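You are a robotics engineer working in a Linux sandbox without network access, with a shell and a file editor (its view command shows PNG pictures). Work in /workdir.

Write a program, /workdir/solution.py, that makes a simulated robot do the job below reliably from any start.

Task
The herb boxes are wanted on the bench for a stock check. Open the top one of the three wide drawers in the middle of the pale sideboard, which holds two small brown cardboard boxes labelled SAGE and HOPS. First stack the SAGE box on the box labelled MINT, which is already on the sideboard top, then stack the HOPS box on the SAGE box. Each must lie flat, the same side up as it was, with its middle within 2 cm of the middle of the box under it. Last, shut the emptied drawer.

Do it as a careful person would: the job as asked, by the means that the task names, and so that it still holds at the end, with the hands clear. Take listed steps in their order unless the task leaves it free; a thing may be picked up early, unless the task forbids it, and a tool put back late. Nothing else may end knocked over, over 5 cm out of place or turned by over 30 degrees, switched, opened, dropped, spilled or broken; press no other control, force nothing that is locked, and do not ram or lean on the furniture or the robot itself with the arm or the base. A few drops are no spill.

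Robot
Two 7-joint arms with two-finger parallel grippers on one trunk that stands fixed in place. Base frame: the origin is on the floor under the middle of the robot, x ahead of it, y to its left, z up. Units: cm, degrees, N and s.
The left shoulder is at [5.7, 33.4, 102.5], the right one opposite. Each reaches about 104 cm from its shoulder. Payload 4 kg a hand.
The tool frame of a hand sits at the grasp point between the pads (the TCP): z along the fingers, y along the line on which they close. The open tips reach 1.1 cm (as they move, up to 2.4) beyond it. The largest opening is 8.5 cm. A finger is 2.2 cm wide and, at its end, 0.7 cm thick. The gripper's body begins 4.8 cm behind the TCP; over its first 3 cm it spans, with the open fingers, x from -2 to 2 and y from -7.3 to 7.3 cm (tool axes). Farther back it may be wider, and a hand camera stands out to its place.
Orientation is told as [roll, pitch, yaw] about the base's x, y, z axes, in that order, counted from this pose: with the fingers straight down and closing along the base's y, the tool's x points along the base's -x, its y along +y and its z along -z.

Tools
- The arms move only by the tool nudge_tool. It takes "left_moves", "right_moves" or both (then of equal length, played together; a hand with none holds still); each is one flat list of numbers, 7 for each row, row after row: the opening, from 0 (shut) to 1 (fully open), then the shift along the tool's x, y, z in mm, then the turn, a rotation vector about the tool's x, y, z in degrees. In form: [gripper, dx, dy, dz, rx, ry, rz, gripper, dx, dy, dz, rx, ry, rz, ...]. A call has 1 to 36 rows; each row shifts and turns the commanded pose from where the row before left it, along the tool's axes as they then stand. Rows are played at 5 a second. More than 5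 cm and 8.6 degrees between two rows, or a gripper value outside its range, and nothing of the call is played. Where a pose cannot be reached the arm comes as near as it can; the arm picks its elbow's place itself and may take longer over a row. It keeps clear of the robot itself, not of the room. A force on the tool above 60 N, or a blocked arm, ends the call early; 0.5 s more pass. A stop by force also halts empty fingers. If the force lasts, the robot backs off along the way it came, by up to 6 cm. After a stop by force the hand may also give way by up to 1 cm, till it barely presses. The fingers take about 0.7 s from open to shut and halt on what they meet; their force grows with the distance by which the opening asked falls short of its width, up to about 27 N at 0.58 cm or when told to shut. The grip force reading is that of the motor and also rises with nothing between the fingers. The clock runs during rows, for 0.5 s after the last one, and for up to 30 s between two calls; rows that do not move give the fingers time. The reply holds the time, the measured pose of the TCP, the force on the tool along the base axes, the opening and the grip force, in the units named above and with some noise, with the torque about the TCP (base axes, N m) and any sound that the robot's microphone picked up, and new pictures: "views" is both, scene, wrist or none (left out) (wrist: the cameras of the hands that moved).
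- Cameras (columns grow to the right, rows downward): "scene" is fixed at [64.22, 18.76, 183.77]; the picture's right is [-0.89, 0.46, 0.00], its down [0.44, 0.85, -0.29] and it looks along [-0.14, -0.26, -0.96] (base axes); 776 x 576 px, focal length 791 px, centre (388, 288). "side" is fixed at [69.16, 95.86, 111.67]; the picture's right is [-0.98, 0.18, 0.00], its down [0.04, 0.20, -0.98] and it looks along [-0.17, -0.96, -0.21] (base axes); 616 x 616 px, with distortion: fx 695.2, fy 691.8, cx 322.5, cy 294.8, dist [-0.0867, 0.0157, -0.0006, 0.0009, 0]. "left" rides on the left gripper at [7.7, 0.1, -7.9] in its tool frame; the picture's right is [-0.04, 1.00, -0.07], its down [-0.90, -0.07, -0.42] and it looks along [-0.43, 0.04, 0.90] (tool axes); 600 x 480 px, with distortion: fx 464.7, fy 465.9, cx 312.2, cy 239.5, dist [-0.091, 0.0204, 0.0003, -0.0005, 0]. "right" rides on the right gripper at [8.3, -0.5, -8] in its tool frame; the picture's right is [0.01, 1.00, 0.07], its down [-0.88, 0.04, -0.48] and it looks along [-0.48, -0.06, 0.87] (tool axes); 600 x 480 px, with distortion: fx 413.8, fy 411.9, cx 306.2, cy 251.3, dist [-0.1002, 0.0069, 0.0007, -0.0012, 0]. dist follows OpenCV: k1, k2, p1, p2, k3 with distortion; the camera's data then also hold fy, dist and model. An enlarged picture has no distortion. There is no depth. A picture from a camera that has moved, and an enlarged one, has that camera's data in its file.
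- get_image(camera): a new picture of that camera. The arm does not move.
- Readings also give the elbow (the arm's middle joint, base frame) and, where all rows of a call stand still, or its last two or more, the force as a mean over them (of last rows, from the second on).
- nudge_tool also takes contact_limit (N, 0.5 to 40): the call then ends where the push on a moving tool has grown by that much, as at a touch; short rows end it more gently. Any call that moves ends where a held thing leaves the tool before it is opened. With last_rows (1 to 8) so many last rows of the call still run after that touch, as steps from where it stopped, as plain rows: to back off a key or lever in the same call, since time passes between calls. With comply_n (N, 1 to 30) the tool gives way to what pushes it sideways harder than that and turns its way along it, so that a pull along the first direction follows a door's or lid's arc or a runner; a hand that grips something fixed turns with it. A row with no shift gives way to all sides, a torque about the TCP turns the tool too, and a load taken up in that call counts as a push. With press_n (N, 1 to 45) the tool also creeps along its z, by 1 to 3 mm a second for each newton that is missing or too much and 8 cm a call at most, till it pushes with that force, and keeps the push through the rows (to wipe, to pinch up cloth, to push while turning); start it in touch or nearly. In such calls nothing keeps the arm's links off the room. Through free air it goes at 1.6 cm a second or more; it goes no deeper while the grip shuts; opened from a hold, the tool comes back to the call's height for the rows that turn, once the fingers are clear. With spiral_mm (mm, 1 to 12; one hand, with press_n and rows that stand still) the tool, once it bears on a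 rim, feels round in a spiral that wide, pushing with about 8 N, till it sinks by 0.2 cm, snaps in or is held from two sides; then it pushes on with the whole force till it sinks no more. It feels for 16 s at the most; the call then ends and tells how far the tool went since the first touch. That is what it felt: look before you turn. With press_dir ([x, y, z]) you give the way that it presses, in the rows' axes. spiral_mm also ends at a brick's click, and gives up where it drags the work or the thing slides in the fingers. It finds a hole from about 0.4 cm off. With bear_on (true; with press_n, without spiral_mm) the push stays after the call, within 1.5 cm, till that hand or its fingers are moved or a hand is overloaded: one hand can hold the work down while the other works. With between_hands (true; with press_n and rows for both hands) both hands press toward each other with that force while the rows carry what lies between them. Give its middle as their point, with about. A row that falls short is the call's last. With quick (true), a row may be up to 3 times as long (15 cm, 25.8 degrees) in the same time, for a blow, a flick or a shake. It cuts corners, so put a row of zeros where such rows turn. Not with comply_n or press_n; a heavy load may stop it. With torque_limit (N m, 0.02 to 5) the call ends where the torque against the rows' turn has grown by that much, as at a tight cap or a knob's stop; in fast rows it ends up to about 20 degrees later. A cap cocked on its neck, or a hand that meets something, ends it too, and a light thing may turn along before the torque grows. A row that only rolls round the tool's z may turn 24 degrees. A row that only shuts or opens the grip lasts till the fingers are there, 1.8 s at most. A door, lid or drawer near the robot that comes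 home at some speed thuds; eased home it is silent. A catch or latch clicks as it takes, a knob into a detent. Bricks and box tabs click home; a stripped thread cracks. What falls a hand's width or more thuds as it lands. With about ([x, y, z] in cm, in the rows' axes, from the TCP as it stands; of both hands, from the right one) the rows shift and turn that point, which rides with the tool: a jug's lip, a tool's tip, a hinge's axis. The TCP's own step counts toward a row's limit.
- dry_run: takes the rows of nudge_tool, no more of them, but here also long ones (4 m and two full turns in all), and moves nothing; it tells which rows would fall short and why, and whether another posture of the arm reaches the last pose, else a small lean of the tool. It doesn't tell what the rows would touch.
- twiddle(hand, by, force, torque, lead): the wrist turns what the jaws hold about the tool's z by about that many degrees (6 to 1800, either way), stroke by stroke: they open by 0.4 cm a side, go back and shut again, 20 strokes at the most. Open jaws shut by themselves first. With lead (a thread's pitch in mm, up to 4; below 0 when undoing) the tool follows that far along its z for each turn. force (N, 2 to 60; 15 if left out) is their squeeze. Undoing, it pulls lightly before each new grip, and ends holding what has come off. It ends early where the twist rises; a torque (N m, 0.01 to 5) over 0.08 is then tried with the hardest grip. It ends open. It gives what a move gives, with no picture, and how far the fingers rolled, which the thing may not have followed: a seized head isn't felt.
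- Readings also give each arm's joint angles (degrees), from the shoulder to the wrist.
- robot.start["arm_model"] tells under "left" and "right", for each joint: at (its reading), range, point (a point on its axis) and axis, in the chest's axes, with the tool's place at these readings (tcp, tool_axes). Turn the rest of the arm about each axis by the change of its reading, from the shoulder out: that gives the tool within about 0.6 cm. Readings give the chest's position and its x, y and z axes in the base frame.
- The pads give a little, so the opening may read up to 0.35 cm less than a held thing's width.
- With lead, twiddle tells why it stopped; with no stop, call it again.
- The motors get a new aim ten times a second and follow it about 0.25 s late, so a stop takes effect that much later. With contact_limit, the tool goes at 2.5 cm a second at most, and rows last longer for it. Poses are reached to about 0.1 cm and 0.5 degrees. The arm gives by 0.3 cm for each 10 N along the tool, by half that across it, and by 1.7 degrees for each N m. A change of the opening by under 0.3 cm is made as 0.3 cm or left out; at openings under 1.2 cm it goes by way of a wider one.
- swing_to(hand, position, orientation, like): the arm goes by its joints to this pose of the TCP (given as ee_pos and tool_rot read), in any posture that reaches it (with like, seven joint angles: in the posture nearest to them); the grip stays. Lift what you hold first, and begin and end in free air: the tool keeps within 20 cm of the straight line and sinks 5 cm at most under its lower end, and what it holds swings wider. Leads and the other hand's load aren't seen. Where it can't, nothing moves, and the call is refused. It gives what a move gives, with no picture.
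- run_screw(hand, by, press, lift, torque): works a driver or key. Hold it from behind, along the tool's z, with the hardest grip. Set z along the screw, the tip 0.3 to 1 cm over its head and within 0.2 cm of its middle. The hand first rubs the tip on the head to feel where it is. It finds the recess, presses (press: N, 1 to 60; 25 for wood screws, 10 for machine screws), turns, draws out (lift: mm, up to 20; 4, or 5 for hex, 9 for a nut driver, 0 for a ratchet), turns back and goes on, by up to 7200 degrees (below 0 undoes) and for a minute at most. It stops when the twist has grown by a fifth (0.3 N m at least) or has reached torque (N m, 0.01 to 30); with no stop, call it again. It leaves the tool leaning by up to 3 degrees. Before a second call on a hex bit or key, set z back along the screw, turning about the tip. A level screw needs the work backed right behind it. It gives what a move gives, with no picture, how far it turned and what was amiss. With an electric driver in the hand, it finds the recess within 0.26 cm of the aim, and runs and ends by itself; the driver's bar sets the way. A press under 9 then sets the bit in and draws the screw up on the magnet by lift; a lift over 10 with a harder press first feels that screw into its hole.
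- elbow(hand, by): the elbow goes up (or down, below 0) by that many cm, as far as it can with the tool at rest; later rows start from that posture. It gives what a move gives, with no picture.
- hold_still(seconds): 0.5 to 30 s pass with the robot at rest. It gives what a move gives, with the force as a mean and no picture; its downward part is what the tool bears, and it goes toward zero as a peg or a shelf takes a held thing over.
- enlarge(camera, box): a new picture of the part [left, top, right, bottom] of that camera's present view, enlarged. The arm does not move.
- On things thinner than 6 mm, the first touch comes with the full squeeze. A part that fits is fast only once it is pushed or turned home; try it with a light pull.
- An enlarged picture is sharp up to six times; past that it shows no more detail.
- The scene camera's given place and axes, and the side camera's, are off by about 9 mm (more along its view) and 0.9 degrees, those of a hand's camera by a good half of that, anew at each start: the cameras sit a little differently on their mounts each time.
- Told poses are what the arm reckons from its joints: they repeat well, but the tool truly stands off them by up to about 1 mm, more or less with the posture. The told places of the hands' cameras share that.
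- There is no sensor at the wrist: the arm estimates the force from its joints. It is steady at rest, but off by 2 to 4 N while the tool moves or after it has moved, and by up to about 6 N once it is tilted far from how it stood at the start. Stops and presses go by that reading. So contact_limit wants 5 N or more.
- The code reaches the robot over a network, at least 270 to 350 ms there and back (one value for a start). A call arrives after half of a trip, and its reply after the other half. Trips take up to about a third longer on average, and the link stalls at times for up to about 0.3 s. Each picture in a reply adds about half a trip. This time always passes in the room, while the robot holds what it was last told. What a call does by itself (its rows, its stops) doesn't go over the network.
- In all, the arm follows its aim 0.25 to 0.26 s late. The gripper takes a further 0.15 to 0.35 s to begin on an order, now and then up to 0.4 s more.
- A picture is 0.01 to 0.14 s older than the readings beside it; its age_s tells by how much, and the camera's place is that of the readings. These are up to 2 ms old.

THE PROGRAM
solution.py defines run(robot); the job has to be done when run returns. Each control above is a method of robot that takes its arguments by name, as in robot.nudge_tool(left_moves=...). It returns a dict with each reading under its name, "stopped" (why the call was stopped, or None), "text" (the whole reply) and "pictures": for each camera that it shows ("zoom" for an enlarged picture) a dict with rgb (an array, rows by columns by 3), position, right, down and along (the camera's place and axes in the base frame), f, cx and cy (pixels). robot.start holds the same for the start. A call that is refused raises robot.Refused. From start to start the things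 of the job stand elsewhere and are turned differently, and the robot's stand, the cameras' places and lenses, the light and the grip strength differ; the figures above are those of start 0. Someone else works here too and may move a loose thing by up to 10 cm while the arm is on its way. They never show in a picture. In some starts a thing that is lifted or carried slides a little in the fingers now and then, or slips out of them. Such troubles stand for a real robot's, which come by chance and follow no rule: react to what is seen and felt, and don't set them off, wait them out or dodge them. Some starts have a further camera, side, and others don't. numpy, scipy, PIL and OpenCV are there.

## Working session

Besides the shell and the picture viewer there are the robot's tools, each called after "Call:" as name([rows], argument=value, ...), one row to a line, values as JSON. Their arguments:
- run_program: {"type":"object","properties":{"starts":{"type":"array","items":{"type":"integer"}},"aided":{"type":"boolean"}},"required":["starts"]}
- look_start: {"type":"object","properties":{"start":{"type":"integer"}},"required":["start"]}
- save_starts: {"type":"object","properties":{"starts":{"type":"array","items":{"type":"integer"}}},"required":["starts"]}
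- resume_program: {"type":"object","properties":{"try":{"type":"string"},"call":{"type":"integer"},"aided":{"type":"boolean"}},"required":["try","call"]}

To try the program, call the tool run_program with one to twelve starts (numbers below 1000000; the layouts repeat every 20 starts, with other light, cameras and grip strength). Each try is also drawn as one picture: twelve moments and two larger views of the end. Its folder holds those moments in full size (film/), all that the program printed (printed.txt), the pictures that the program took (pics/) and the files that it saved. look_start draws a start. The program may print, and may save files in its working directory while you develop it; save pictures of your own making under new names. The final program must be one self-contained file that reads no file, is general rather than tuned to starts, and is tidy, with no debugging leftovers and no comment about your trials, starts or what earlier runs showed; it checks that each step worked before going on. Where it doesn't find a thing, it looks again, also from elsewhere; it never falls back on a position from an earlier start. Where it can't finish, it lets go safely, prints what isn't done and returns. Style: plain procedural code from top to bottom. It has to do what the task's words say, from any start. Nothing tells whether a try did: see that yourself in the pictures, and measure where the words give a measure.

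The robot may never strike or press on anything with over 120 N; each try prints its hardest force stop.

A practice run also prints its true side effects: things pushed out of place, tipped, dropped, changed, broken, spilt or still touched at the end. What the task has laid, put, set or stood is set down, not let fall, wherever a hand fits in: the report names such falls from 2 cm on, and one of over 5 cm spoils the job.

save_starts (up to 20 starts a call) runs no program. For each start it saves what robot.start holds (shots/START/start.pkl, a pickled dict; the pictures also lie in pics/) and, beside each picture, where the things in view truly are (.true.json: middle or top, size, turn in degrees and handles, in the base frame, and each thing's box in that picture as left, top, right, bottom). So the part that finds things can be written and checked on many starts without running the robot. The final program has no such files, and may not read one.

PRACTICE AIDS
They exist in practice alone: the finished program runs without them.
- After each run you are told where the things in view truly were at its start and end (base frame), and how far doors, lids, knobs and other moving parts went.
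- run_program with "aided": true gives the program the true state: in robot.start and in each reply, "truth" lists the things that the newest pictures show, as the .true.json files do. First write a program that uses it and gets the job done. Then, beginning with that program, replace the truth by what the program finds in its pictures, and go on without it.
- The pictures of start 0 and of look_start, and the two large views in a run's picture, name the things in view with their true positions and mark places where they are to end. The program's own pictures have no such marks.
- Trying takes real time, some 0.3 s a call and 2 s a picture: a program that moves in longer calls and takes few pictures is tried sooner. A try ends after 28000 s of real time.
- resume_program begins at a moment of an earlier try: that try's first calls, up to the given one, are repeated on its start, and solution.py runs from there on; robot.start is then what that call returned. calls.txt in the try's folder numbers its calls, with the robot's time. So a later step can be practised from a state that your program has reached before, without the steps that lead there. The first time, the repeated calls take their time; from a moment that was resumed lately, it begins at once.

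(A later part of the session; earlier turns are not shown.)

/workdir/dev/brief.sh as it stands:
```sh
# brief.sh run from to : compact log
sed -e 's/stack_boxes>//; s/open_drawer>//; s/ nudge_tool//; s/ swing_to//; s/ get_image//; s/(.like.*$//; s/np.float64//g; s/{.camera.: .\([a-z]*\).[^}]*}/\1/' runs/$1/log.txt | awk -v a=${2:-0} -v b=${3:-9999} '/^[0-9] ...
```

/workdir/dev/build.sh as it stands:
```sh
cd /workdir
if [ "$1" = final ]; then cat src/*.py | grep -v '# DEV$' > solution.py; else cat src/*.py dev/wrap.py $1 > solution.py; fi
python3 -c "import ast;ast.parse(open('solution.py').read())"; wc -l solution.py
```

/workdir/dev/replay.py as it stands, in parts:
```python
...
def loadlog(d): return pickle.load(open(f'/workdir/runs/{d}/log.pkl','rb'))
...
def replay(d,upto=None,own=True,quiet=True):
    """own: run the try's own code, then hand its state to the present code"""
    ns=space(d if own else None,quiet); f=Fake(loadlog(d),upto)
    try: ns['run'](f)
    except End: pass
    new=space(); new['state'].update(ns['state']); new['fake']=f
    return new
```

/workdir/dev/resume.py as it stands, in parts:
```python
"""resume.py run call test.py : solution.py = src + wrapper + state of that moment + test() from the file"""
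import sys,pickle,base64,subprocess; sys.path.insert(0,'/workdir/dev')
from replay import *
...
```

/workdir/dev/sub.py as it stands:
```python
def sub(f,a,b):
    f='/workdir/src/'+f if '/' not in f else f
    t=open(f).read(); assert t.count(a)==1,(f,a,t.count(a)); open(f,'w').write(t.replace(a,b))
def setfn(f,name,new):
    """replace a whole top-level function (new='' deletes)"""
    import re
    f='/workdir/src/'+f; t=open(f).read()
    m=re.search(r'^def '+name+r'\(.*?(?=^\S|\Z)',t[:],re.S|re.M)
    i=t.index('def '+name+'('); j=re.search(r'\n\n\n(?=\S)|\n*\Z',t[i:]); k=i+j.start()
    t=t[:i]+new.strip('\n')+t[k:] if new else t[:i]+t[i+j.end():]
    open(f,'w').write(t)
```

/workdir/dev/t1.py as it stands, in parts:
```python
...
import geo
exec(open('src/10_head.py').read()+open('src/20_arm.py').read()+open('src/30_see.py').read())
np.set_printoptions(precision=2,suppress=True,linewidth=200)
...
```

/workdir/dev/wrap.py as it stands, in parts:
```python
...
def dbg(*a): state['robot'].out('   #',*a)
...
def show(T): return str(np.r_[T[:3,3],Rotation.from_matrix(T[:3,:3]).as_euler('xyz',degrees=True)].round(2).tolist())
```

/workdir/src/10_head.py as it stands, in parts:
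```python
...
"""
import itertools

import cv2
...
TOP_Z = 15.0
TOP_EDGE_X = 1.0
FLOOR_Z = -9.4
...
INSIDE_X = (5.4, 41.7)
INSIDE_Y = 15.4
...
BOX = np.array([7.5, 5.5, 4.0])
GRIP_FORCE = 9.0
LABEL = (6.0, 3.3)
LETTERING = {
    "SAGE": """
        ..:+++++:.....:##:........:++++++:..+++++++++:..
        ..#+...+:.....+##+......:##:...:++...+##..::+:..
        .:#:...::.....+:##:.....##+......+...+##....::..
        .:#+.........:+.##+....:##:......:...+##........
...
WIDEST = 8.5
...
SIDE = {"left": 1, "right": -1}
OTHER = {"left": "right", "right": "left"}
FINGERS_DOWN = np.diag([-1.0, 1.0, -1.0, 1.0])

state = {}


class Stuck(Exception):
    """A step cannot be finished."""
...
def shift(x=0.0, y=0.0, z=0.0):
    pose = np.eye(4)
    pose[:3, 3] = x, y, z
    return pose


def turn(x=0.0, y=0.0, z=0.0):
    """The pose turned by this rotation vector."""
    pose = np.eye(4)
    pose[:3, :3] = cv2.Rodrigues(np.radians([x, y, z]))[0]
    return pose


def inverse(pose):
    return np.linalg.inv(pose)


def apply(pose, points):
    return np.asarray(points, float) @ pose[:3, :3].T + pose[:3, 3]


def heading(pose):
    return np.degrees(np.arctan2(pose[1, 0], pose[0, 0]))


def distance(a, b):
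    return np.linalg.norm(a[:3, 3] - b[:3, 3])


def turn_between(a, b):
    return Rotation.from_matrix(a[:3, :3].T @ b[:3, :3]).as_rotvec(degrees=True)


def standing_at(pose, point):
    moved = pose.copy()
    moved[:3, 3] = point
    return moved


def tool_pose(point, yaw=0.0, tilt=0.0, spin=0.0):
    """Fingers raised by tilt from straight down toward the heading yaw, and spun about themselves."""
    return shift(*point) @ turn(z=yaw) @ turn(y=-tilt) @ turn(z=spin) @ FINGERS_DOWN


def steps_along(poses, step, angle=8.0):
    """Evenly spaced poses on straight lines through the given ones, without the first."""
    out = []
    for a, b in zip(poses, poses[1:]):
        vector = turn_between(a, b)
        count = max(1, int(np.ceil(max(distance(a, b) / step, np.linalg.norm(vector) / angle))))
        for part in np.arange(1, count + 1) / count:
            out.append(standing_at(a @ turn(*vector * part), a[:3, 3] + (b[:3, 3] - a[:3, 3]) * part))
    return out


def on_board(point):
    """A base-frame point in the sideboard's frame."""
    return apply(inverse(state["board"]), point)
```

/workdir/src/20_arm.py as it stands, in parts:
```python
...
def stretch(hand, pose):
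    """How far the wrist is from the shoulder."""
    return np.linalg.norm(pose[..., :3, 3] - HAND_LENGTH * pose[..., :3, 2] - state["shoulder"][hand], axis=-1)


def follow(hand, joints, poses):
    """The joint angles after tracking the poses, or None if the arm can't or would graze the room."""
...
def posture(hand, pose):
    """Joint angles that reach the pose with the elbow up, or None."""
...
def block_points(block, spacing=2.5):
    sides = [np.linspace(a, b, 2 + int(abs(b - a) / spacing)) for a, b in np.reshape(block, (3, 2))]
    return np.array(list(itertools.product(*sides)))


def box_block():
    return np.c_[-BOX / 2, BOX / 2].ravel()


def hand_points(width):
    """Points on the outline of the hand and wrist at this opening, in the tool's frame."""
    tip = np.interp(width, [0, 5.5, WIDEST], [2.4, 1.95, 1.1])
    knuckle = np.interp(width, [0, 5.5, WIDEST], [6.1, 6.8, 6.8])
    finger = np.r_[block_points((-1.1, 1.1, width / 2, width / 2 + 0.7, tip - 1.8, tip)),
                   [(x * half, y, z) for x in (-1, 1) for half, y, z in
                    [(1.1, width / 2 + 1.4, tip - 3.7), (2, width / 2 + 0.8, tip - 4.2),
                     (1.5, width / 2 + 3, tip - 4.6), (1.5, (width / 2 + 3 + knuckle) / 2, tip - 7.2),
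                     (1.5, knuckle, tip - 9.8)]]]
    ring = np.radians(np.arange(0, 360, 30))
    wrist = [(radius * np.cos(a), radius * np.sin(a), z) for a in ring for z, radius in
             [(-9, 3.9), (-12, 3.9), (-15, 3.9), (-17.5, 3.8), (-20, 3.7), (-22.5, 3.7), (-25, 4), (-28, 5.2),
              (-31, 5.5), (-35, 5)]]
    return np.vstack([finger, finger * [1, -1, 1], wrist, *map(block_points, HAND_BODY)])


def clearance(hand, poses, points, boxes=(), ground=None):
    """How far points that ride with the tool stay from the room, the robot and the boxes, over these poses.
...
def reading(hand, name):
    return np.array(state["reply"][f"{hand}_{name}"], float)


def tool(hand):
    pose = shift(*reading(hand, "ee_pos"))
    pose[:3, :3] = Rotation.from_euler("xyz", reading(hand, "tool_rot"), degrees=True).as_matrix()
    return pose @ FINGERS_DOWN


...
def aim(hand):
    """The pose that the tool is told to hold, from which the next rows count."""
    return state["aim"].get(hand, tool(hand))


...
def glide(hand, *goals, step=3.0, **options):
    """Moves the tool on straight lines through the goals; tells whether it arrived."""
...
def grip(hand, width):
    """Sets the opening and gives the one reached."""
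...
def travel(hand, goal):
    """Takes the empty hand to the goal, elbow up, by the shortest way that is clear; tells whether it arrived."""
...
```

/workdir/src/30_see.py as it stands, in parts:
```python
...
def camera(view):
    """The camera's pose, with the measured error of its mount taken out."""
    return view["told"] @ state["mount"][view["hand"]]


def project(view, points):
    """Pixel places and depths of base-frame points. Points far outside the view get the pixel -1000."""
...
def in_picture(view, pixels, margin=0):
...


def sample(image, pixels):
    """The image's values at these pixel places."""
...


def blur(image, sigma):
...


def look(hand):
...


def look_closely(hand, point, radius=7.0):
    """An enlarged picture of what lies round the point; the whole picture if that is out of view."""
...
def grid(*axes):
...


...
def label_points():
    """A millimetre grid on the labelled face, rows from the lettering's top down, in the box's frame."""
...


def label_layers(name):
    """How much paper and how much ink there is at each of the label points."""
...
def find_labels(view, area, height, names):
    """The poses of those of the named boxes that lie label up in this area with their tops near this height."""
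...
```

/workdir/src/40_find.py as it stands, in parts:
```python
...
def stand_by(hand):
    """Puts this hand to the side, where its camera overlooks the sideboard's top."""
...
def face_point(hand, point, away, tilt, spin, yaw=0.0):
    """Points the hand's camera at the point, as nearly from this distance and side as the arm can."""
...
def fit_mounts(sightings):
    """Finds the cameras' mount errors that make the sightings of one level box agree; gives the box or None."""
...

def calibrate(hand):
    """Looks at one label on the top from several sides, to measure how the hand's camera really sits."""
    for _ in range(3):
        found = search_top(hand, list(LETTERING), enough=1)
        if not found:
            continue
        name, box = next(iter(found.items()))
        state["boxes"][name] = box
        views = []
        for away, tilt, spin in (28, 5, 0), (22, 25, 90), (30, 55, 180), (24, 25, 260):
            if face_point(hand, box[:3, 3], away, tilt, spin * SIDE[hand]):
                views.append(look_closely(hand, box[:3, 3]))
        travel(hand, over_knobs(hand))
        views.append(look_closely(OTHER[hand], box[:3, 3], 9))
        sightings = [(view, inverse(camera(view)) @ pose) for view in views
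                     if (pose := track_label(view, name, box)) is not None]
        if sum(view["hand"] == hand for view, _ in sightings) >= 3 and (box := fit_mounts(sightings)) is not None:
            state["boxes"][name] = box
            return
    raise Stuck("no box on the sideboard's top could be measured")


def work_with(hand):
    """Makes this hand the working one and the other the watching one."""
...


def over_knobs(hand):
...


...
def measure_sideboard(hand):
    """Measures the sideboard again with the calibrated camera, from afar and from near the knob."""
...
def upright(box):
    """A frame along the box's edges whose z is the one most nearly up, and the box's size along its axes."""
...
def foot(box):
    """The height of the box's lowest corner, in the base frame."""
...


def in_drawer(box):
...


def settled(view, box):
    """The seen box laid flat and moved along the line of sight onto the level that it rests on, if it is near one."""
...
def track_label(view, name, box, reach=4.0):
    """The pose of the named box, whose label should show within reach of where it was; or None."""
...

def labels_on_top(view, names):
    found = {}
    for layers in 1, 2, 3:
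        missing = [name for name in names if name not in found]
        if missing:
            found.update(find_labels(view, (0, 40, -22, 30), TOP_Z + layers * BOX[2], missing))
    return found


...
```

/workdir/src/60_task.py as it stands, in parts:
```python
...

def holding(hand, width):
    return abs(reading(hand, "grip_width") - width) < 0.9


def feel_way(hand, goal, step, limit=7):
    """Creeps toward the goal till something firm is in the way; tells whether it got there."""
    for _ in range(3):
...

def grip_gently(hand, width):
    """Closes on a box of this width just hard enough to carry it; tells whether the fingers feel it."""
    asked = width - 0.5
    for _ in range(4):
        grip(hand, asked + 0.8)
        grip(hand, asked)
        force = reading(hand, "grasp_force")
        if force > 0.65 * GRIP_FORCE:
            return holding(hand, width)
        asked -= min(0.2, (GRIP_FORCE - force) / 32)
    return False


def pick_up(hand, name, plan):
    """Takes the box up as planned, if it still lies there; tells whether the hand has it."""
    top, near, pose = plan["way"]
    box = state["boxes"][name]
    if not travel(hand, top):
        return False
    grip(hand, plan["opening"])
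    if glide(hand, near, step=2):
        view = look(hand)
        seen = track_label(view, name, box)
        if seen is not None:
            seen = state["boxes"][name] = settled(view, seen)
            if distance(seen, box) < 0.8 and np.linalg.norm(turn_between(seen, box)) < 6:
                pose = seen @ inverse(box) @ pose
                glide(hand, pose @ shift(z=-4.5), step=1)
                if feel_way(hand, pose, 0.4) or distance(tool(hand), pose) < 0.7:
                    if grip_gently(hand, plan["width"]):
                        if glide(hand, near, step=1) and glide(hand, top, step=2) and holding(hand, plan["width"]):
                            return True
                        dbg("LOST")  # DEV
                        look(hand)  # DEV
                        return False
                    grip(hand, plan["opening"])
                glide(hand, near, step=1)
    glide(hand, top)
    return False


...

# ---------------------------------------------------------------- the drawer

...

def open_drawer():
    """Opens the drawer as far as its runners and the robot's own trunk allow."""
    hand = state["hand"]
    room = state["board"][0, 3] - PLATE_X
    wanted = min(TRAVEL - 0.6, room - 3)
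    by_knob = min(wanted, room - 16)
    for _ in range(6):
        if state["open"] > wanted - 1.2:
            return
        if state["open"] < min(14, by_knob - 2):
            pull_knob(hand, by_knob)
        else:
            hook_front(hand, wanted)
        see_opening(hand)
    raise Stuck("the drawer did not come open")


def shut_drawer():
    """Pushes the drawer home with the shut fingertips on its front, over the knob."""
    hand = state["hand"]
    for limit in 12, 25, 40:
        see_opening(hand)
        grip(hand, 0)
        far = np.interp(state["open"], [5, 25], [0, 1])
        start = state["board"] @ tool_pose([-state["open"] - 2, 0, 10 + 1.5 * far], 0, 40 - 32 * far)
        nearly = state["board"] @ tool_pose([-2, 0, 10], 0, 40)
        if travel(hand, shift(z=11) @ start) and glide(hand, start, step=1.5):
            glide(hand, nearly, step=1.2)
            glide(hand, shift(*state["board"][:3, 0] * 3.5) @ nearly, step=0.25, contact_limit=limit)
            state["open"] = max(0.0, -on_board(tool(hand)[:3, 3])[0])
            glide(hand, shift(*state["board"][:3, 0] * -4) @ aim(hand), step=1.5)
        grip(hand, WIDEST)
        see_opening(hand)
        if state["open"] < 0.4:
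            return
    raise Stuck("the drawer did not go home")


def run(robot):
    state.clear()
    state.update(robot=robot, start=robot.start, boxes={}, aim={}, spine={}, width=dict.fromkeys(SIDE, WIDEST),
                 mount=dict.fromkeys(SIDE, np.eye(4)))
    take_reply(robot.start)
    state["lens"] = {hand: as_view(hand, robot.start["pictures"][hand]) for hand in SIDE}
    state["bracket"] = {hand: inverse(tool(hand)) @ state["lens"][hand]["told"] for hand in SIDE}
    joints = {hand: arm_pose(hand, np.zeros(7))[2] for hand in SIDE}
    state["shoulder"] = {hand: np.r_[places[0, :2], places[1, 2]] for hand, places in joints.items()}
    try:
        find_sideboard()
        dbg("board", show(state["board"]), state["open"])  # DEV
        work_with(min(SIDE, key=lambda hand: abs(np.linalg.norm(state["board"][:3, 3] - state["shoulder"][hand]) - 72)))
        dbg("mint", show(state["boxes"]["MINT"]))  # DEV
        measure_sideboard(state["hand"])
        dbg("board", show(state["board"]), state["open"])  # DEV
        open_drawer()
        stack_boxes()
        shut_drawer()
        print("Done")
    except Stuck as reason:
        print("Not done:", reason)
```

View /tmp/m.png

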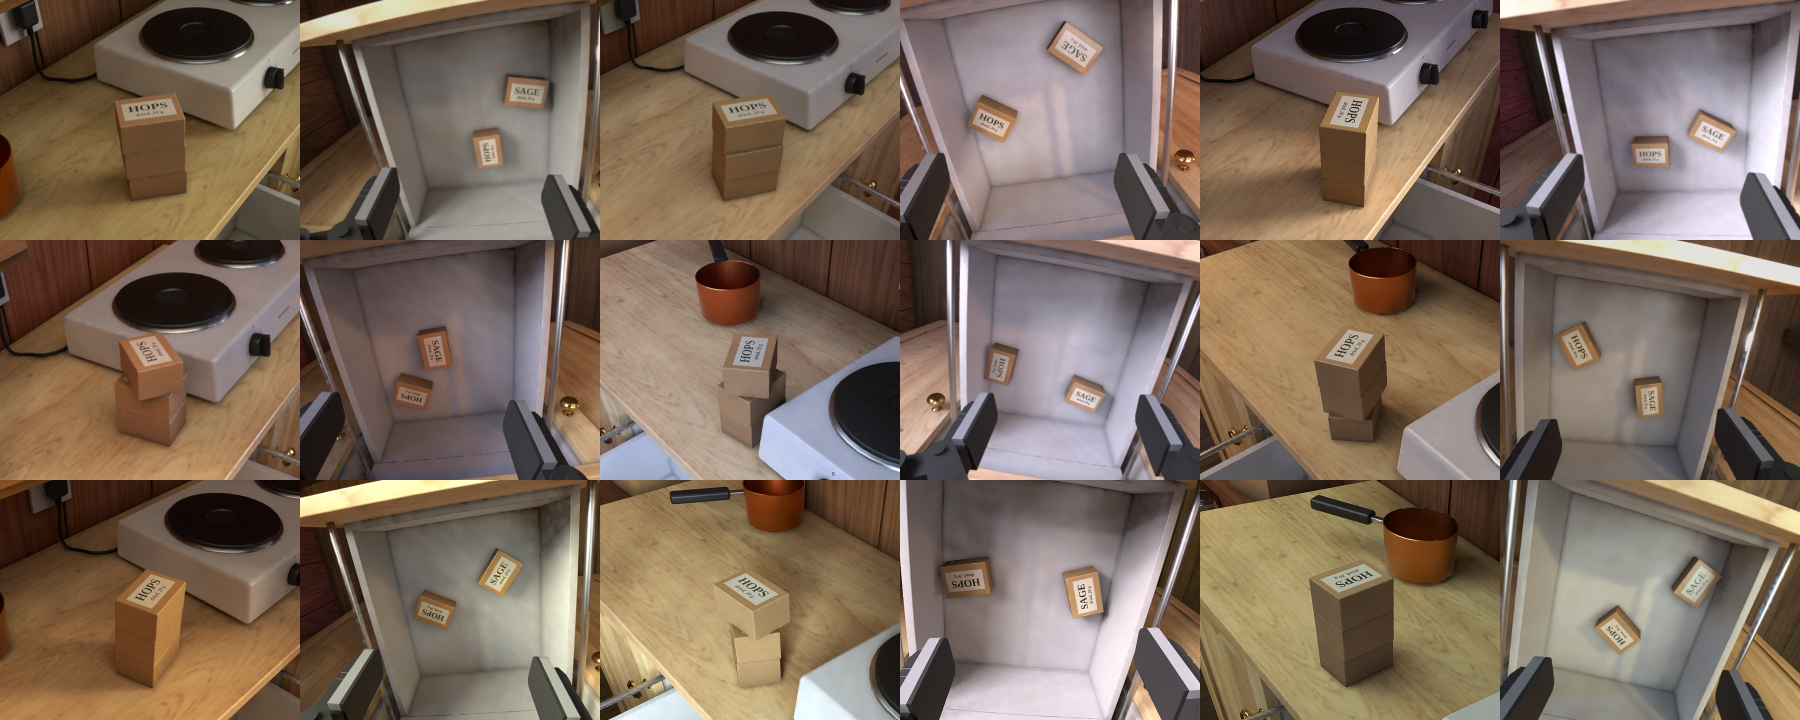

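```bash
cd /workdir && cp -r src dev/src_v1 && cat > src/35_outline.py <<'E'
# ---------------------------------------------------------------- finding a box whose label doesn't show

def edge_maps(view, point, spread, masked):
    """For twelve directions, how clearly such an edge passes within spread (cm at the point) of each pixel."""
    rows, columns = np.gradient(blur(view["log"], 0.9), axis=(0, 1))
    free = np.ones(view["log"].shape[:2], np.float32)
    for box in masked:
        pixels = project(view, apply(box, CORNERS * 1.04))[0]
        if pixels.min() > -1000:
            cv2.fillConvexPoly(free, cv2.convexHull(pixels.astype(np.int32)), 0)
    reach = max(1, round(spread * view["focal"][0] / max(project(view, point)[1], 10)))
    maps = []
    for angle in np.arange(12) * np.pi / 12:
        cosine, sine = np.cos(angle), np.sin(angle)
        y, x = np.mgrid[-6:7, -6:7]
        streak = np.exp(-((x * cosine + y * sine) / 5) ** 2 - ((y * cosine - x * sine) / 0.7) ** 2)
        across, along = (np.linalg.norm(cv2.filter2D(slope, -1, streak / streak.sum()), axis=2)
                         for slope in (rows * cosine - columns * sine, columns * cosine + rows * sine))
        sharp = across - 2 * along - 0.7 * blur(across, 4) - 0.003
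        clear = np.tanh(np.maximum(sharp, 0) / 0.015) * free
        maps.append(blur(ndimage.maximum_filter(clear, 2 * reach - 1), 0.7 * reach))
    return np.array(maps)


def outline_scores(view, maps, boxes):
    """For each of these poses, the share of a box's visible edges that the picture shows."""
    pixels = project(view, CORNERS @ boxes[:, :3, :3].transpose(0, 2, 1) + boxes[:, None, :3, 3])[0]
    start, span = pixels[:, EDGES[:, 0]], pixels[:, EDGES[:, 1]] - pixels[:, EDGES[:, 0]]
    eye = np.einsum("nij,ni->nj", boxes[:, :3, :3], camera(view)[:3, 3] - boxes[:, :3, 3])
    visible = np.any(np.sign(CORNERS[EDGES].sum(axis=1)) * eye[:, None] > BOX / 2 + 1, axis=2)
    direction = np.rint(np.arctan2(span[..., 1], span[..., 0]) * 12 / np.pi).astype(int) % 12
    places = np.rint(start + span * np.linspace(0.1, 0.9, 6)[:, None, None, None]).astype(int)
    inside = in_picture(view, places, 3)
    shown = maps[direction, places[..., 1] * inside, places[..., 0] * inside] * inside
    lengths = visible * np.linalg.norm(span, axis=2)
    return (shown.mean(axis=0) * lengths).sum(axis=1) / (lengths.sum(axis=1) + 1e-6)


def fit_outline(views, guesses, masked):
    """The box near one of the guesses whose edges the pictures show best, and how well (0 to 1)."""
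    chance = np.random.default_rng(0)
    tries = [(0.0, guess, leaning) for guess in guesses for leaning in (0, 1)]
    for spread, keep in (0.5, 12), (0.25, 6), (0.08, 1):
        maps = [edge_maps(view, guesses[0][:3, 3], spread, masked) for view in views]
        for index, (_, box, leaning) in enumerate(tries):
            for size in spread * np.repeat([1.5, 1, 0.5], 1 + 2 * leaning):
                changes = chance.normal(size=(400, 6)) * size * [1, 1, leaning, 16 * leaning, 16 * leaning, 12]
                changes[0] = 0
                boxes = np.tile(box, (len(changes), 1, 1))
                boxes[:, :3, 3] += changes[:, :3]
                boxes[:, :3, :3] = Rotation.from_rotvec(changes[:, 3:], degrees=True).as_matrix() @ box[:3, :3]
                scores = np.mean([outline_scores(*seen, boxes) for seen in zip(views, maps)], axis=0)
                box = boxes[scores.argmax()]
            tries[index] = scores.max() - 0.06 * leaning, box, leaning
        tries = sorted(tries, key=lambda entry: -entry[0])[:keep]
    return tries[0][1], tries[0][0]


def spot_outline(views, area, level, masked):
    """The pose of a further box that lies on any of its faces in this area at this level; or None."""
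    spots = apply(state["board"], grid(np.arange(*area[:2], 0.8), np.arange(*area[2:], 0.8), [level]).reshape(-1, 3))
    maps = [edge_maps(view, spots.mean(axis=0), 0.5, masked) for view in views]
    guesses = []
    for lie, yaw in itertools.product((turn(), turn(x=90), turn(y=90)), range(0, 180, 10)):
        boxes = np.tile(turn(z=yaw) @ lie, (len(spots), 1, 1))
        boxes[:, :3, 3] = spots - [0, 0, foot(lie)]
        scores = np.mean([outline_scores(*seen, boxes) for seen in zip(views, maps)], axis=0)
        guesses.append((scores.max(), boxes[scores.argmax()]))
    box, score = fit_outline(views, [box for _, box in sorted(guesses, key=lambda entry: -entry[0])[:20]], masked)
    dbg("outline", show(box), round(score, 2))  # DEV
    if score < 0.45:
        return None
    return max(box, box @ turn(x=180), key=lambda way_round: sum(label_shows(view, way_round) for view in views))


def label_shows(view, box):
    """Above zero if pale paper shows where this pose has its label, below zero if bare card does."""
    points, paper = apply(box, label_points()), label_layers("MINT")[0] > 0.5
    sight = camera(view)[:3, 3] - points.mean(axis=(0, 1))
    blue = sample(view["log"][..., 2], project(view, points)[0])
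    facing = max(0.0, sight @ box[:3, 2] / np.linalg.norm(sight))
    return facing**2 * (np.percentile(blue[paper], 65) - np.median(blue[~paper]) - 0.18)


E
cat > src/50_plan.py <<'E'
# ---------------------------------------------------------------- planning to move a box

def grasps(hand, box, others):
    """The ways in which the hand can take the box, the best first."""
    frame, size = upright(box)
    options = []
    for quarter, pitch, slide in itertools.product(range(4), range(-75, 46, 15), (0, -1.2, 1.2)):
        length, width = size[quarter % 2], size[1 - quarter % 2]
        sine, cosine = np.sin(np.radians(pitch)), np.cos(np.radians(pitch))
        # The box's nearest corner must stay out of the knuckles.
        back = max(0, length / 2 * abs(sine) + slide * sine + GRIP_DEPTH * cosine - 2.3)
        pose = (frame @ turn(z=90 * quarter) @ shift(slide, 0, size[2] / 2 - GRIP_DEPTH)
                @ turn(y=-pitch) @ FINGERS_DOWN @ shift(z=-back))
        if stretch(hand, pose) > 72:
            continue
        cost = 3.5 * (width > 7) + (pitch / 40) ** 2 + 1.5 * (pitch > 30) + 0.6 * abs(slide) + 2 * failures(pose)
        for play, extra in (2.6, 0), (1.3, 1.2):
            opening = min(WIDEST, width + play)
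            room = clearance(hand, [pose, pose @ shift(z=-3), pose @ shift(z=-6)], hand_points(opening), others,
                             foot(box))
            if room > 0.45:
                options.append({"cost": cost + extra + 3 * max(0, 1.6 - room), "pose": pose, "opening": opening,
                                "width": width, "held": inverse(pose) @ box})
            if room > 1.2 or width > 7:
                break
    return sorted(options, key=lambda option: option["cost"])


def failures(pose):
    """How often the hand has failed to get to about this pose."""
    return sum(distance(pose, other) < 2 and np.linalg.norm(turn_between(pose, other)) < 20
               for other in state["failed"])


def way_down(hand, pose, points, others, height):
    """The way by which the hand comes to the pose from this height, and goes back; or None."""
    near = pose @ shift(z=-6)
    x, y, _ = on_board(near[:3, 3])
    tops = [(x, y), (min(x, 12), y)]
    if in_drawer(pose):
        tops = [(np.clip(x, rim + 5 - state["open"], -rim), y * part) for rim in (9, 13) for part in (1, 0.7, 0.3)]
    ways = []
    for x, y in tops:
        top = standing_at(pose, [*apply(state["board"], [x, y, 0])[:2], max(height, near[2, 3] + 2)])
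        ways.append((clearance(hand, steps_along([near, top], 3)[1:] + [top], points, others), [top, near, pose]))
    room, way = max(ways, key=lambda option: min(option[0], 2.5))
    return way if room > 0.7 else None


def plan_lift(hand, grasp, box, others):
    """The way down to this grasp, and the arm's joint angles once it is back up with the box; or two Nones."""
    pose, load = grasp["pose"], apply(grasp["held"], block_points(box_block()))
    highest = max([2 * other[2, 3] - foot(other) for other in others] + [state["board"][2, 3] + TOP_Z])
    way = way_down(hand, pose, np.r_[hand_points(grasp["opening"]), load], others, highest + 3 + pose[2, 3] - foot(box))
    if not way or clearance(hand, [pose @ shift(z=-2), pose @ shift(z=-4)], load, others, foot(box)) < -0.25:
        return None, None
    joints = posture(hand, way[0])
    return way, None if joints is None else follow(hand, joints, steps_along(way + way[1::-1], 3))


def way_across(hand, joints, start, place, points, others):
    """The low way by which the loaded hand gets from the start to just over the place; or None."""
    hover = shift(z=HOVER) @ place
    for rise in 0, 5:
        high = standing_at(hover, [*hover[:2, 3], max(hover[2, 3], start[2, 3]) + rise])
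        way = [standing_at(start, [*start[:2, 3], high[2, 3]]), high, hover]
        steps = steps_along([start, *way], 3)
        if follow(hand, joints, steps + [place]) is not None and clearance(hand, steps, points, others) > 1.2:
            return way
    return None


def plan_move(hand, name, goals):
    """The best grasp and path that put the box into one of the goals, given as (cost, pose); or None."""
    box, others = state["boxes"][name], other_boxes(name)
    pairs = []
    for grasp, (cost, goal) in itertools.product(grasps(hand, box, others), goals):
        place = goal @ inverse(grasp["held"])
        if place[2, 2] < -0.2 and stretch(hand, shift(z=HOVER) @ place) < 72:
            cost += np.linalg.norm(turn_between(box, goal)) / 120 + 0.3 * max(0, stretch(hand, place) - 68)
            pairs.append((cost + grasp["cost"] + 2 * (1 + place[2, 2]), grasp, goal, place))
    best = None
    for cost, grasp, goal, place in sorted(pairs, key=lambda pair: pair[0]):
        if best and cost >= best["total"]:
            break
        if "way" not in grasp:
            grasp["way"], grasp["joints"] = plan_lift(hand, grasp, box, others)
        if grasp["joints"] is None:
            continue
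        leaving = [shift(z=3) @ place, place, place @ shift(z=-3), place @ shift(z=-7)]
        room = clearance(hand, leaving, hand_points(min(WIDEST, grasp["width"] + 1.8)), others, foot(goal))
        cost += 2 * max(0, 1.2 - room)
        if room < 0.45 or (best and cost >= best["total"]):
            continue
        loaded = np.r_[hand_points(grasp["width"]), apply(grasp["held"], block_points(box_block()))]
        if carry := way_across(hand, grasp["joints"], grasp["way"][0], place, loaded, others):
            best = dict(grasp, total=cost, goal=goal, place=place, carry=carry)
    dbg("plan", name, best and (round(best["total"], 2), best["width"], best["opening"], show(best["pose"]), "held", show(best["held"]), "goal", show(best["goal"])))  # DEV
    return best


def goals_on(under):
    """Poses on the middle of this box, the squarer with it the cheaper."""
    return [(2.5 * abs(np.sin(np.radians(yaw))) ** 0.7, under @ shift(z=BOX[2]) @ turn(z=yaw))
            for yaw in range(0, 360, 15)]


def free_spots(name, level):
    """Points on the sideboard's top or the drawer's floor where this box would be easy to get at, the best first."""
    middle, reach = ([9, 6, level], 12) if level == TOP_Z else ([2 - state["open"] / 2, 0, level], 6)
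    offsets = grid([0, 5], np.arange(-reach, reach + 1, 3), [0]).reshape(-1, 3)
    spots = apply(state["board"], middle + offsets)
    room = np.min([np.linalg.norm(spots - other[:3, 3], axis=1) for other in other_boxes(name)], axis=0)
    return spots[np.argsort(0.2 * np.linalg.norm(offsets, axis=1) - np.minimum(room, 14))]


def goals_aside(hand, name):
    """Poses on the sideboard's top from which the box is easy to take again, its label a quarter turn nearer to up."""
    lies = [turn()] if state["boxes"][name][2, 2] > -0.7 else [turn(x=90), turn(x=-90), turn(y=90), turn(y=-90)]
    goals = []
    for (rank, spot), lie, yaw in itertools.product(enumerate(free_spots(name, TOP_Z)[:4]), lies, range(0, 360, 15)):
        goal = shift(*spot) @ shift(z=-foot(lie)) @ turn(z=yaw) @ lie
        closing = goal[:2, 0] if abs(goal[2, 1]) > 0.7 else goal[:2, 1]
        ahead = (spot - state["shoulder"][hand])[:2]
        goals.append((0.3 * rank + 2 * abs(closing @ ahead) / np.linalg.norm(ahead), goal))
    return goals


def plan_slide(hand, name):
    """The way by which the shut fingertips come down on the box and slide it to a free spot; or None."""
    box, others = state["boxes"][name], other_boxes(name)
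    frame, size = upright(box)
    moves = [shift(*spot[:2] - box[:2, 3]) for spot in free_spots(name, FLOOR_Z if in_drawer(box) else TOP_Z)]
    move = max(moves, key=lambda move: min(0.3, clearance(hand, steps_along([box, move @ box], 2.5),
                                                          block_points(box_block()), others, foot(box) - 0.5)))
    points, best = hand_points(0), (0.4, None)
    for tilt, yaw, spin in itertools.product((0, 15, 30, 45), range(-90, 91, 30), (0, 180)):
        pose = tool_pose([0, 0, 0], heading(state["board"]) + yaw, tilt, spin)
        placed = apply(pose, points)
        tip = placed[placed[:, 2] < placed[:, 2].min() + 0.05].mean(axis=0)
        pose = standing_at(pose, apply(frame, [0, 0, size[2] / 2]) - tip)
        sliding = steps_along([pose @ shift(z=-6), pose, move @ pose, move @ pose @ shift(z=-4)], 3)
        merit = min(2.5, clearance(hand, sliding, points, others, foot(box))) - tilt / 200 - failures(pose)
        if merit > best[0] and (way := way_down(hand, pose, points, others, state["board"][2, 3] + TOP_Z + 8)):
            joints = posture(hand, way[0])
            if joints is not None and follow(hand, joints, steps_along(way[:2], 3) + sliding) is not None:
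                best = merit, [*way, move @ pose]
    dbg("slide", name, best[0], best[1] and (show(best[1][2]), show(best[1][3])))  # DEV
    return best[1]


E
python3 - <<'E'
import sys; sys.path.insert(0,'/workdir/dev')
from sub import *
sub('10_head.py','''GRIP_FORCE = 9.0
''','''CORNERS = np.array(list(itertools.product((-1, 1), repeat=3))) * BOX / 2
EDGES = np.array([(a, b) for a, b in itertools.combinations(range(8), 2) if a ^ b in (1, 2, 4)])
''')
sub('10_head.py','''state = {}
''','''# How a box is handled: the grasp point's depth under its top, and its height over the place before it is set down.
GRIP_DEPTH = 1.3
HOVER = 5.0

state = {}
''')
sub('20_arm.py','''    wrist = [(radius * np.cos(a), radius * np.sin(a), z) for a in ring for z, radius in
             [(-9, 3.9), (-12, 3.9), (-15, 3.9), (-17.5, 3.8), (-20, 3.7), (-22.5, 3.7), (-25, 4), (-28, 5.2),
              (-31, 5.5), (-35, 5)]]
''','''    backs = np.r_[9, 12, np.arange(15, 32, 1.5), 35]
    wrist = [(radius * np.cos(a), radius * np.sin(a), -back) for a in ring
             for back, radius in zip(backs, np.interp(backs, [25, 28, 31, 35], [4, 5.2, 5.5, 5]))]
''')
sub('20_arm.py','''def hand_points(width):''','''@functools.cache
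def hand_points(width):''')
sub('10_head.py','''import itertools
''','''import functools
import itertools
''')
sub('10_head.py','''        count = max(1, int(np.ceil(max(distance(a, b) / step, np.linalg.norm(vector) / angle))))
        for part in np.arange(1, count + 1) / count:
''','''        count = int(np.ceil(max(distance(a, b) / step, np.linalg.norm(vector) / angle) - 0.001))
        for part in np.linspace(0, 1, count + 1)[1:]:
''')
sub('10_head.py','''    return out

''','''    return out or poses[-1:]

''')
t=open('/workdir/src/40_find.py').read()
i=t.index('def labels_on_top'); 
t=t[:i]+'''def track_box(view, name):
    """The named box's pose near where it was, by its label or else by its edges; or None."""
    box = state["boxes"][name]
    pose = track_label(view, name, box) if box[2, 2] > 0.7 else None
    if pose is None:
        pose, score = fit_outline([view], [box], other_boxes(name))
        dbg("track outline", show(pose), round(score, 2))  # DEV
        if score < 0.35:
            return None
    return settled(view, pose)


def still_there(name):
    """Whether the watching hand's camera shows the box's label where it was."""
    box = state["boxes"][name]
    view = look_closely(OTHER[state["hand"]], box[:3, 3], 10)
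    pose = track_label(view, name, box)
    return pose is not None and distance(settled(view, pose), box) < 0.8


def overviews(drawer_too):
    """Pictures of the drawer's floor and the sideboard's top, each with that level, from one place after another."""
    hand, board = state["hand"], state["board"]
    if drawer_too:
        travel(hand, board @ tool_pose([15 - state["open"], 0, 24], 0, -6, 10 * SIDE[hand]))
        grip(hand, WIDEST)
        yield look(hand), FLOOR_Z
    yield look_closely(OTHER[hand], apply(board, [15, 3, TOP_Z + 4]), 19), TOP_Z
    for point, tilt, spin in (([-8, 0, FLOOR_Z], 45, 0), ([12, 4, TOP_Z], 10, 0), ([16, 2, TOP_Z], 55, 180),
                              ([-20, 0, FLOOR_Z], 0, 0), ([16, 18, TOP_Z], 55, 180), ([16, -14, TOP_Z], 55, 180)):
        if (drawer_too or point[2] == TOP_Z) and face_point(hand, apply(board, point), 38, tilt, spin):
            yield look(hand), point[2]


def area_at(level):
    if level == TOP_Z:
        return TOP_EDGE_X, 40, -22, 30
    return INSIDE_X[0] + 1.5 - state["open"], INSIDE_X[1] - 1.5 - state["open"], 1.5 - INSIDE_Y, INSIDE_Y - 1.5


def labels_at(view, level, names):
    """The poses of those of the named boxes that lie label up on this level, or on other boxes there."""
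    found = {}
    for layers in 1, 2, 3:
        if missing := [name for name in names if name not in found]:
            found.update(find_labels(view, area_at(level), level + layers * BOX[2], missing))
    return found


def with_hidden(found):
    """The found boxes, and those that are known to lie under them."""
    found, known = dict(found), state["boxes"]
    for name in sorted(set(known) - set(found), key=lambda name: -known[name][2, 3]):
        for upper, pose in list(found.items()):
            if covers(pose, known[name]):
                found[name] = known[name]
            elif upper in known and covers(known[upper], known[name]) and abs(pose[2, 3] - known[upper][2, 3]) < 1:
                found[name] = pose @ inverse(known[upper]) @ known[name]
    return found


def take_stock():
    """Brings the poses of all three boxes up to date."""
    labelled, views = {}, {FLOOR_Z: [], TOP_Z: []}
    for view, level in overviews(drawer_too=True):
        views[level].append(view)
        missing = [name for name in LETTERING if name not in labelled]
        labelled.update({name: settled(view, box) for name, box in labels_at(view, level, missing).items()})
        found = with_hidden(labelled)
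        while len(found) < 3 and len(views[level]) > 1:
            box = spot_outline(views[level][-2:], area_at(level), level, found.values())
            if box is None:
                break
            found[next(name for name in LETTERING if name not in found)] = settled(view, box)
        if len(found) == 3:
            dbg("stock", {n: show(b) for n, b in found.items()})  # DEV
            state["boxes"] = found
            return
    raise Stuck("a box was not found")


def other_boxes(name):
    return [box for other, box in state["boxes"].items() if other != name]


def covers(upper, lower):
    return 1.5 < upper[2, 3] - lower[2, 3] < 7 and np.linalg.norm(upper[:2, 3] - lower[:2, 3]) < 4.5


def rests_on(name, under):
    upper, lower = state["boxes"][name], state["boxes"][under]
    return (upper[2, 2] > 0.99 and abs(upper[2, 3] - lower[2, 3] - BOX[2]) < 1
            and np.linalg.norm(upper[:2, 3] - lower[:2, 3]) < 1.2)


'''
open('/workdir/src/40_find.py','w').write(t)
setfn('40_find.py','calibrate','''
def calibrate(hand):
    """Looks at the MINT label from several sides, to measure where it is and how the hands' cameras really sit."""
    for view, level in overviews(drawer_too=False):
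        box = labels_at(view, level, ["MINT"]).get("MINT")
        if box is None:
            continue
        state["boxes"]["MINT"] = box
        views = []
        for away, tilt, spin in (28, 5, 0), (22, 25, 90), (30, 55, 180), (24, 25, 260):
            if face_point(hand, box[:3, 3], away, tilt, spin * SIDE[hand]):
                views.append(look_closely(hand, box[:3, 3]))
        travel(hand, over_knobs(hand))
        views.append(look_closely(OTHER[hand], box[:3, 3], 9))
        sightings = [(view, inverse(camera(view)) @ pose) for view in views
                     if (pose := track_label(view, "MINT", box)) is not None]
        hands = [view["hand"] for view, _ in sightings]
        if hands.count(hand) >= 3 and OTHER[hand] in hands and (box := fit_mounts(sightings)) is not None:
            state["boxes"]["MINT"] = box
            return
    raise Stuck("the MINT box could not be measured")
''')
setfn('40_find.py','work_with','')
t=open('/workdir/src/60_task.py').read()
i=t.index('def grip_gently'); j=t.index('# ---------------------------------------------------------------- the drawer')
t=t[:i]+'''def grip_gently(hand, width):
    """Closes on a box step by step till it resists, as card is crushed by a hard grip; tells whether it is held."""
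    opening = grip(hand, width + 0.3)
    while opening > width - 0.8:
        asked = opening - 0.36
        if state["width"][hand] - asked < 0.3:  # the gripper makes no smaller steps
            grip(hand, asked + 0.7)
        opening = grip(hand, asked)
        if opening - asked > 0.25:
            return holding(hand, width)
    return False


def take_hold(hand, name, plan):
    """From just over the box, checks that it lies as planned and grips it; tells whether the hand has it."""
    box, seen = state["boxes"][name], track_box(look(hand), name)
    if seen is not None and distance(seen, box) < 0.9 and np.linalg.norm(turn_between(seen, box)) < 8:
        pose = seen @ inverse(plan["held"])
        glide(hand, pose @ shift(z=-4.5), step=1)
        feel_way(hand, pose, 0.4)
        if distance(tool(hand), pose) < 0.7 and grip_gently(hand, plan["width"]):
            return True
        grip(hand, plan["opening"])
        glide(hand, pose @ shift(z=-6), step=1)
    state["failed"].append(plan["pose"])
    return False


def carry_over(hand, plan, under):
    """Brings the held box over its place. If it is lost, or the box under it has gone, the hand goes back."""
    for sure in under is None, True:
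        arrived = glide(hand, *plan["carry"], step=2.5) and holding(hand, plan["width"])
        if arrived and (sure or still_there(under)):
            return True
        back = plan["carry"][0]
        glide(hand, standing_at(aim(hand), [*aim(hand)[:2, 3], back[2, 3]]), back, step=2.5)
        if not arrived or not holding(hand, plan["width"]) or not still_there(under):
            break
    return False


def set_down(hand, place, opening):
    """Lowers the held box till it bears, lets go and draws the fingers back."""
    feel_way(hand, shift(z=-1) @ place, 0.2)
    grip(hand, opening)
    glide(hand, aim(hand) @ shift(z=-7), step=1.2)


def move_box(hand, name, plan, under=None):
    """Takes the box to the plan's goal, or puts it back if that can't be done."""
    top, near, pose = plan["way"]
    if not travel(hand, top):
        state["failed"].append(pose)
        return
    grip(hand, plan["opening"])
    if glide(hand, near, step=2) and take_hold(hand, name, plan):
        taken = aim(hand)
        lifted = glide(hand, near, step=1) and glide(hand, top, step=2.5) and holding(hand, plan["width"])
        if lifted and carry_over(hand, plan, under):
            glide(hand, shift(z=2.5) @ plan["place"], step=1)
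            set_down(hand, plan["place"], plan["width"] + 1.8)
            state["boxes"][name] = plan["goal"]
            return
        if holding(hand, plan["width"]):
            glide(hand, near, taken @ shift(z=-3), step=2)
            set_down(hand, taken, plan["opening"])
    glide(hand, top)


def slide_box(hand, way):
    """Lays the fingertips lightly on a box that they can't get round, and slides it to where they can."""
    top, near, touch, end = way
    grip(hand, 0)
    if travel(hand, top) and glide(hand, near, shift(z=1.5) @ touch, step=2):
        feel_way(hand, shift(z=-1) @ touch, 0.15, 6)
        if distance(tool(hand), touch) < 0.7:
            press = shift(z=tool(hand)[2, 3] - touch[2, 3] - 0.12)
            glide(hand, press @ touch, press @ end, step=0.6)
            glide(hand, aim(hand) @ shift(z=-4), step=1.5)
            return
        glide(hand, near, top, step=2)
    state["failed"].append(touch)


def next_move():
    """The box to move next and the box that it goes on (None if it goes aside); two Nones once the stack stands."""
    boxes = state["boxes"]
    if boxes["MINT"][2, 2] < 0.99 or in_drawer(boxes["MINT"]):
        name, under = "MINT", None
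    elif not rests_on("SAGE", "MINT"):
        name, under = "SAGE", "MINT"
    elif not rests_on("HOPS", "SAGE"):
        name, under = "HOPS", "SAGE"
    else:
        return None, None
    for other in sorted(boxes, key=lambda other: -boxes[other][2, 3]):
        if other != name and any(covers(boxes[other], boxes[lower]) for lower in (name, under) if lower):
            return other, None
    return name, under if boxes[name][2, 2] > 0.7 else None


def stack_boxes(hand):
    """Stacks SAGE and then HOPS, taking stock after every move and going on from what it shows."""
    for _ in range(20):
        take_stock()
        name, under = next_move()
        if name is None:
            return
        if under and (plan := plan_move(hand, name, goals_on(state["boxes"][under]))):
            move_box(hand, name, plan, under)
        elif plan := plan_move(hand, name, goals_aside(hand, name)):
            move_box(hand, name, plan)
        elif way := plan_slide(hand, name):
            slide_box(hand, way)
        else:
            raise Stuck(f"the hand can't get at the {name} box")
    raise Stuck("the boxes did not stay where they were put")


'''+t[j:]
open('/workdir/src/60_task.py','w').write(t)
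setfn('60_task.py','holding','''
def holding(hand, width):
    """Whether a thing of about this width keeps the fingers from closing as far as they are told."""
    opening = reading(hand, "grip_width")
    return abs(opening - width) < 0.9 and opening > state["width"][hand] + 0.13
''')
sub('60_task.py','''def open_drawer():
    """Opens the drawer as far as its runners and the robot's own trunk allow."""
    hand = state["hand"]
''','''def open_drawer(hand):
    """Opens the drawer as far as its runners and the robot's own trunk allow."""
''')
sub('60_task.py','''def shut_drawer():
    """Pushes the drawer home with the shut fingertips on its front, over the knob."""
    hand = state["hand"]
''','''def shut_drawer(hand):
    """Pushes the drawer home with the shut fingertips on its front, over the knob."""
''')
sub('60_task.py','''    by_knob = min(wanted, room - 16)
    for _ in range(6):''','''    by_knob = min(wanted, room - 19)
    for _ in range(12):''')
sub('60_task.py','''min(14, by_knob - 2)''','''min(11, by_knob - 2)''')
t=open('/workdir/src/60_task.py').read()
i=t.index('        work_with(min(')
t=t[:i]+'''        hand = min(SIDE, key=lambda side: abs(np.linalg.norm(state["board"][:3, 3] - state["shoulder"][side]) - 72))
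        state["hand"] = hand
        stand_by(OTHER[hand])
        calibrate(hand)
        dbg("mint", show(state["boxes"]["MINT"]))  # DEV
        measure_sideboard(hand)
        dbg("board", show(state["board"]), state["open"])  # DEV
        open_drawer(hand)
        stack_boxes(hand)
        shut_drawer(hand)
        print("Done", still_there("HOPS"))
    except Stuck as reason:
        print("Not done:", reason)
'''
t=t.replace('boxes={}, aim={},','boxes={}, failed=[], aim={},')
open('/workdir/src/60_task.py','w').write(t)
E
cat > /tmp/a2.py <<'E'
import sys,time; sys.path.insert(0,'/workdir/dev')
from replay import *
for s in (7,1,5,3):
    L=loadlog(f'007_start{s}'); n=[e['n'] for e in L if e['who'].endswith('take_stock>look_closely')][0]
    globals().update(replay(f'007_start{s}',n)); state['start']=fake.start; state['failed']=[]
    hand=state['hand']; print(s,{k:(on_board(b[:3,3]).round(1),round(heading(b)-heading(state['board']))) for k,b in state['boxes'].items()})
    for name in 'SAGE','HOPS':
        t=time.time()
        plan_move(hand,name,goals_on(state['boxes']['MINT'])) or plan_move(hand,name,goals_aside(hand,name)) or plan_slide(hand,name)
        print(round(time.time()-t,1))
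E
python3 /tmp/a2.py | sed 's/np.float64//g'
```

```text
Not done: no plan
7 {'MINT': (array([ 5.8,  3.3, 17. ]), -56), 'HOPS': (array([-3.8, -2.5, -7.4]), 111), 'SAGE': (array([-1.7,  9.6, -7.4]), -66)}
   # plan SAGE None
   # plan SAGE None
   # slide SAGE 1.4977108362786766 ('[60.28, 12.95, 69.0, -180.0, 30.0, -122.51]', '[47.06, 9.97, 69.0, -180.0, 30.0, -122.51]')
0.8
   # plan HOPS ((0.31), (5.5), (8.1), '[57.78, 1.19, 65.07, 180.0, 15.0, 108.83]', 'held', '[0.18, 0.0, 0.68, 180.0, 15.0, -0.0]', 'goal', '[67.62, 6.56, 92.77, 0.0, 0.0, 121.41]')
0.3
END at swing_to {'hand': '', 'position': array([39.7, -2.3, 95.5]), 'orientation': array([  -8.3,   14.9, -131.3]), 'like': array([ 34.4,  17.3,  -0. , 106.5, -16.6,  45. ,  26.1])}
1 {'MINT': (array([ 9.4,  3.7, 17. ]), -122), 'HOPS': (array([ -9. , -10. ,  -7.4]), 54), 'SAGE': (array([-19.5,   6.4,  -7.4]), -131)}
   # plan SAGE ((2.76), (5.5), (8.1), '[34.44, -1.54, 63.54, 180.0, 0.0, 50.88]', 'held', '[1.2, 0.0, 0.7, -180.0, 0.0, -180.0]', 'goal', '[64.21, -2.07, 91.24, 0.0, 0.0, -120.03]')
0.4
   # plan HOPS ((4.13), (5.5), (8.1), '[47.05, -15.54, 63.54, 180.0, 0.0, 55.94]', 'held', '[-1.2, 0.0, 0.7, 180.0, 0.0, -0.0]', 'goal', '[64.21, -2.07, 91.24, 0.0, 0.0, 59.97]')
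0.3
END at swing_to {'hand': '', 'position': array([54. , 11.9, 97.2]), 'orientation': array([ -9.2, -29.7,  86.9]), 'like': array([40.4, 38.5,  0. , 73.1, 29.5, 80.8, 47.1])}
5 {'MINT': (array([12.4, -5.6, 17. ]), -170), 'HOPS': (array([ -6.6, -11.8,  -7.4]), -8), 'SAGE': (array([-2.5,  7.4, -7.4]), 76)}
   # plan SAGE ((5.81), (5.5), (8.1), '[63.8, 15.3, 65.4, -180.0, -45.0, 82.27]', 'held', '[0.35, 0.0, 1.77, 180.0, -45.0, -0.0]', 'goal', '[80.17, 5.56, 92.8, -0.0, 0.0, 15.85]')
0.6
   # plan HOPS ((8.43), (7.5), 8.5, '[62.05, -2.65, 65.28, 180.0, 30.0, 87.86]', 'held', '[0.35, 0.0, 0.81, -150.0, 0.0, 90.0]', 'goal', '[80.17, 5.56, 92.8, 0.0, 0.0, 30.85]')
0.3
END at swing_to {'hand': '', 'position': array([57.4, -3.3, 96.8]), 'orientation': array([  0. ,  30. , 176.8]), 'like': array([ 40.4,  28.5,  -0. ,  91.8,  31.4,  41.5, -64.1])}
3 {'MINT': (array([14.1, -2.8, 17. ]), 8), 'HOPS': (array([-1.2, -8. , -7.4]), -113), 'SAGE': (array([-10.8,  -1.8,  -7.4]), 4)}
   # plan SAGE ((1.6), (5.5), (8.1), '[60.38, -3.88, 65.4, 180.0, -30.0, -3.25]', 'held', '[-0.35, 0.0, 1.31, 180.0, -30.0, -0.0]', 'goal', '[85.29, -8.03, 92.5, -0.0, 0.0, 0.97]')
0.2
   # plan HOPS ((8.7), (7.5), 8.5, '[68.44, -10.68, 64.8, 180.0, -30.0, -30.6]', 'held', '[0.69, -0.0, 1.21, 150.0, -0.0, 90.0]', 'goal', '[85.29, -8.03, 92.5, 0.0, 0.0, -74.03]')
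0.2
```

```bash
cd /workdir && bash dev/build.sh
```

```text
1461 solution.py
```

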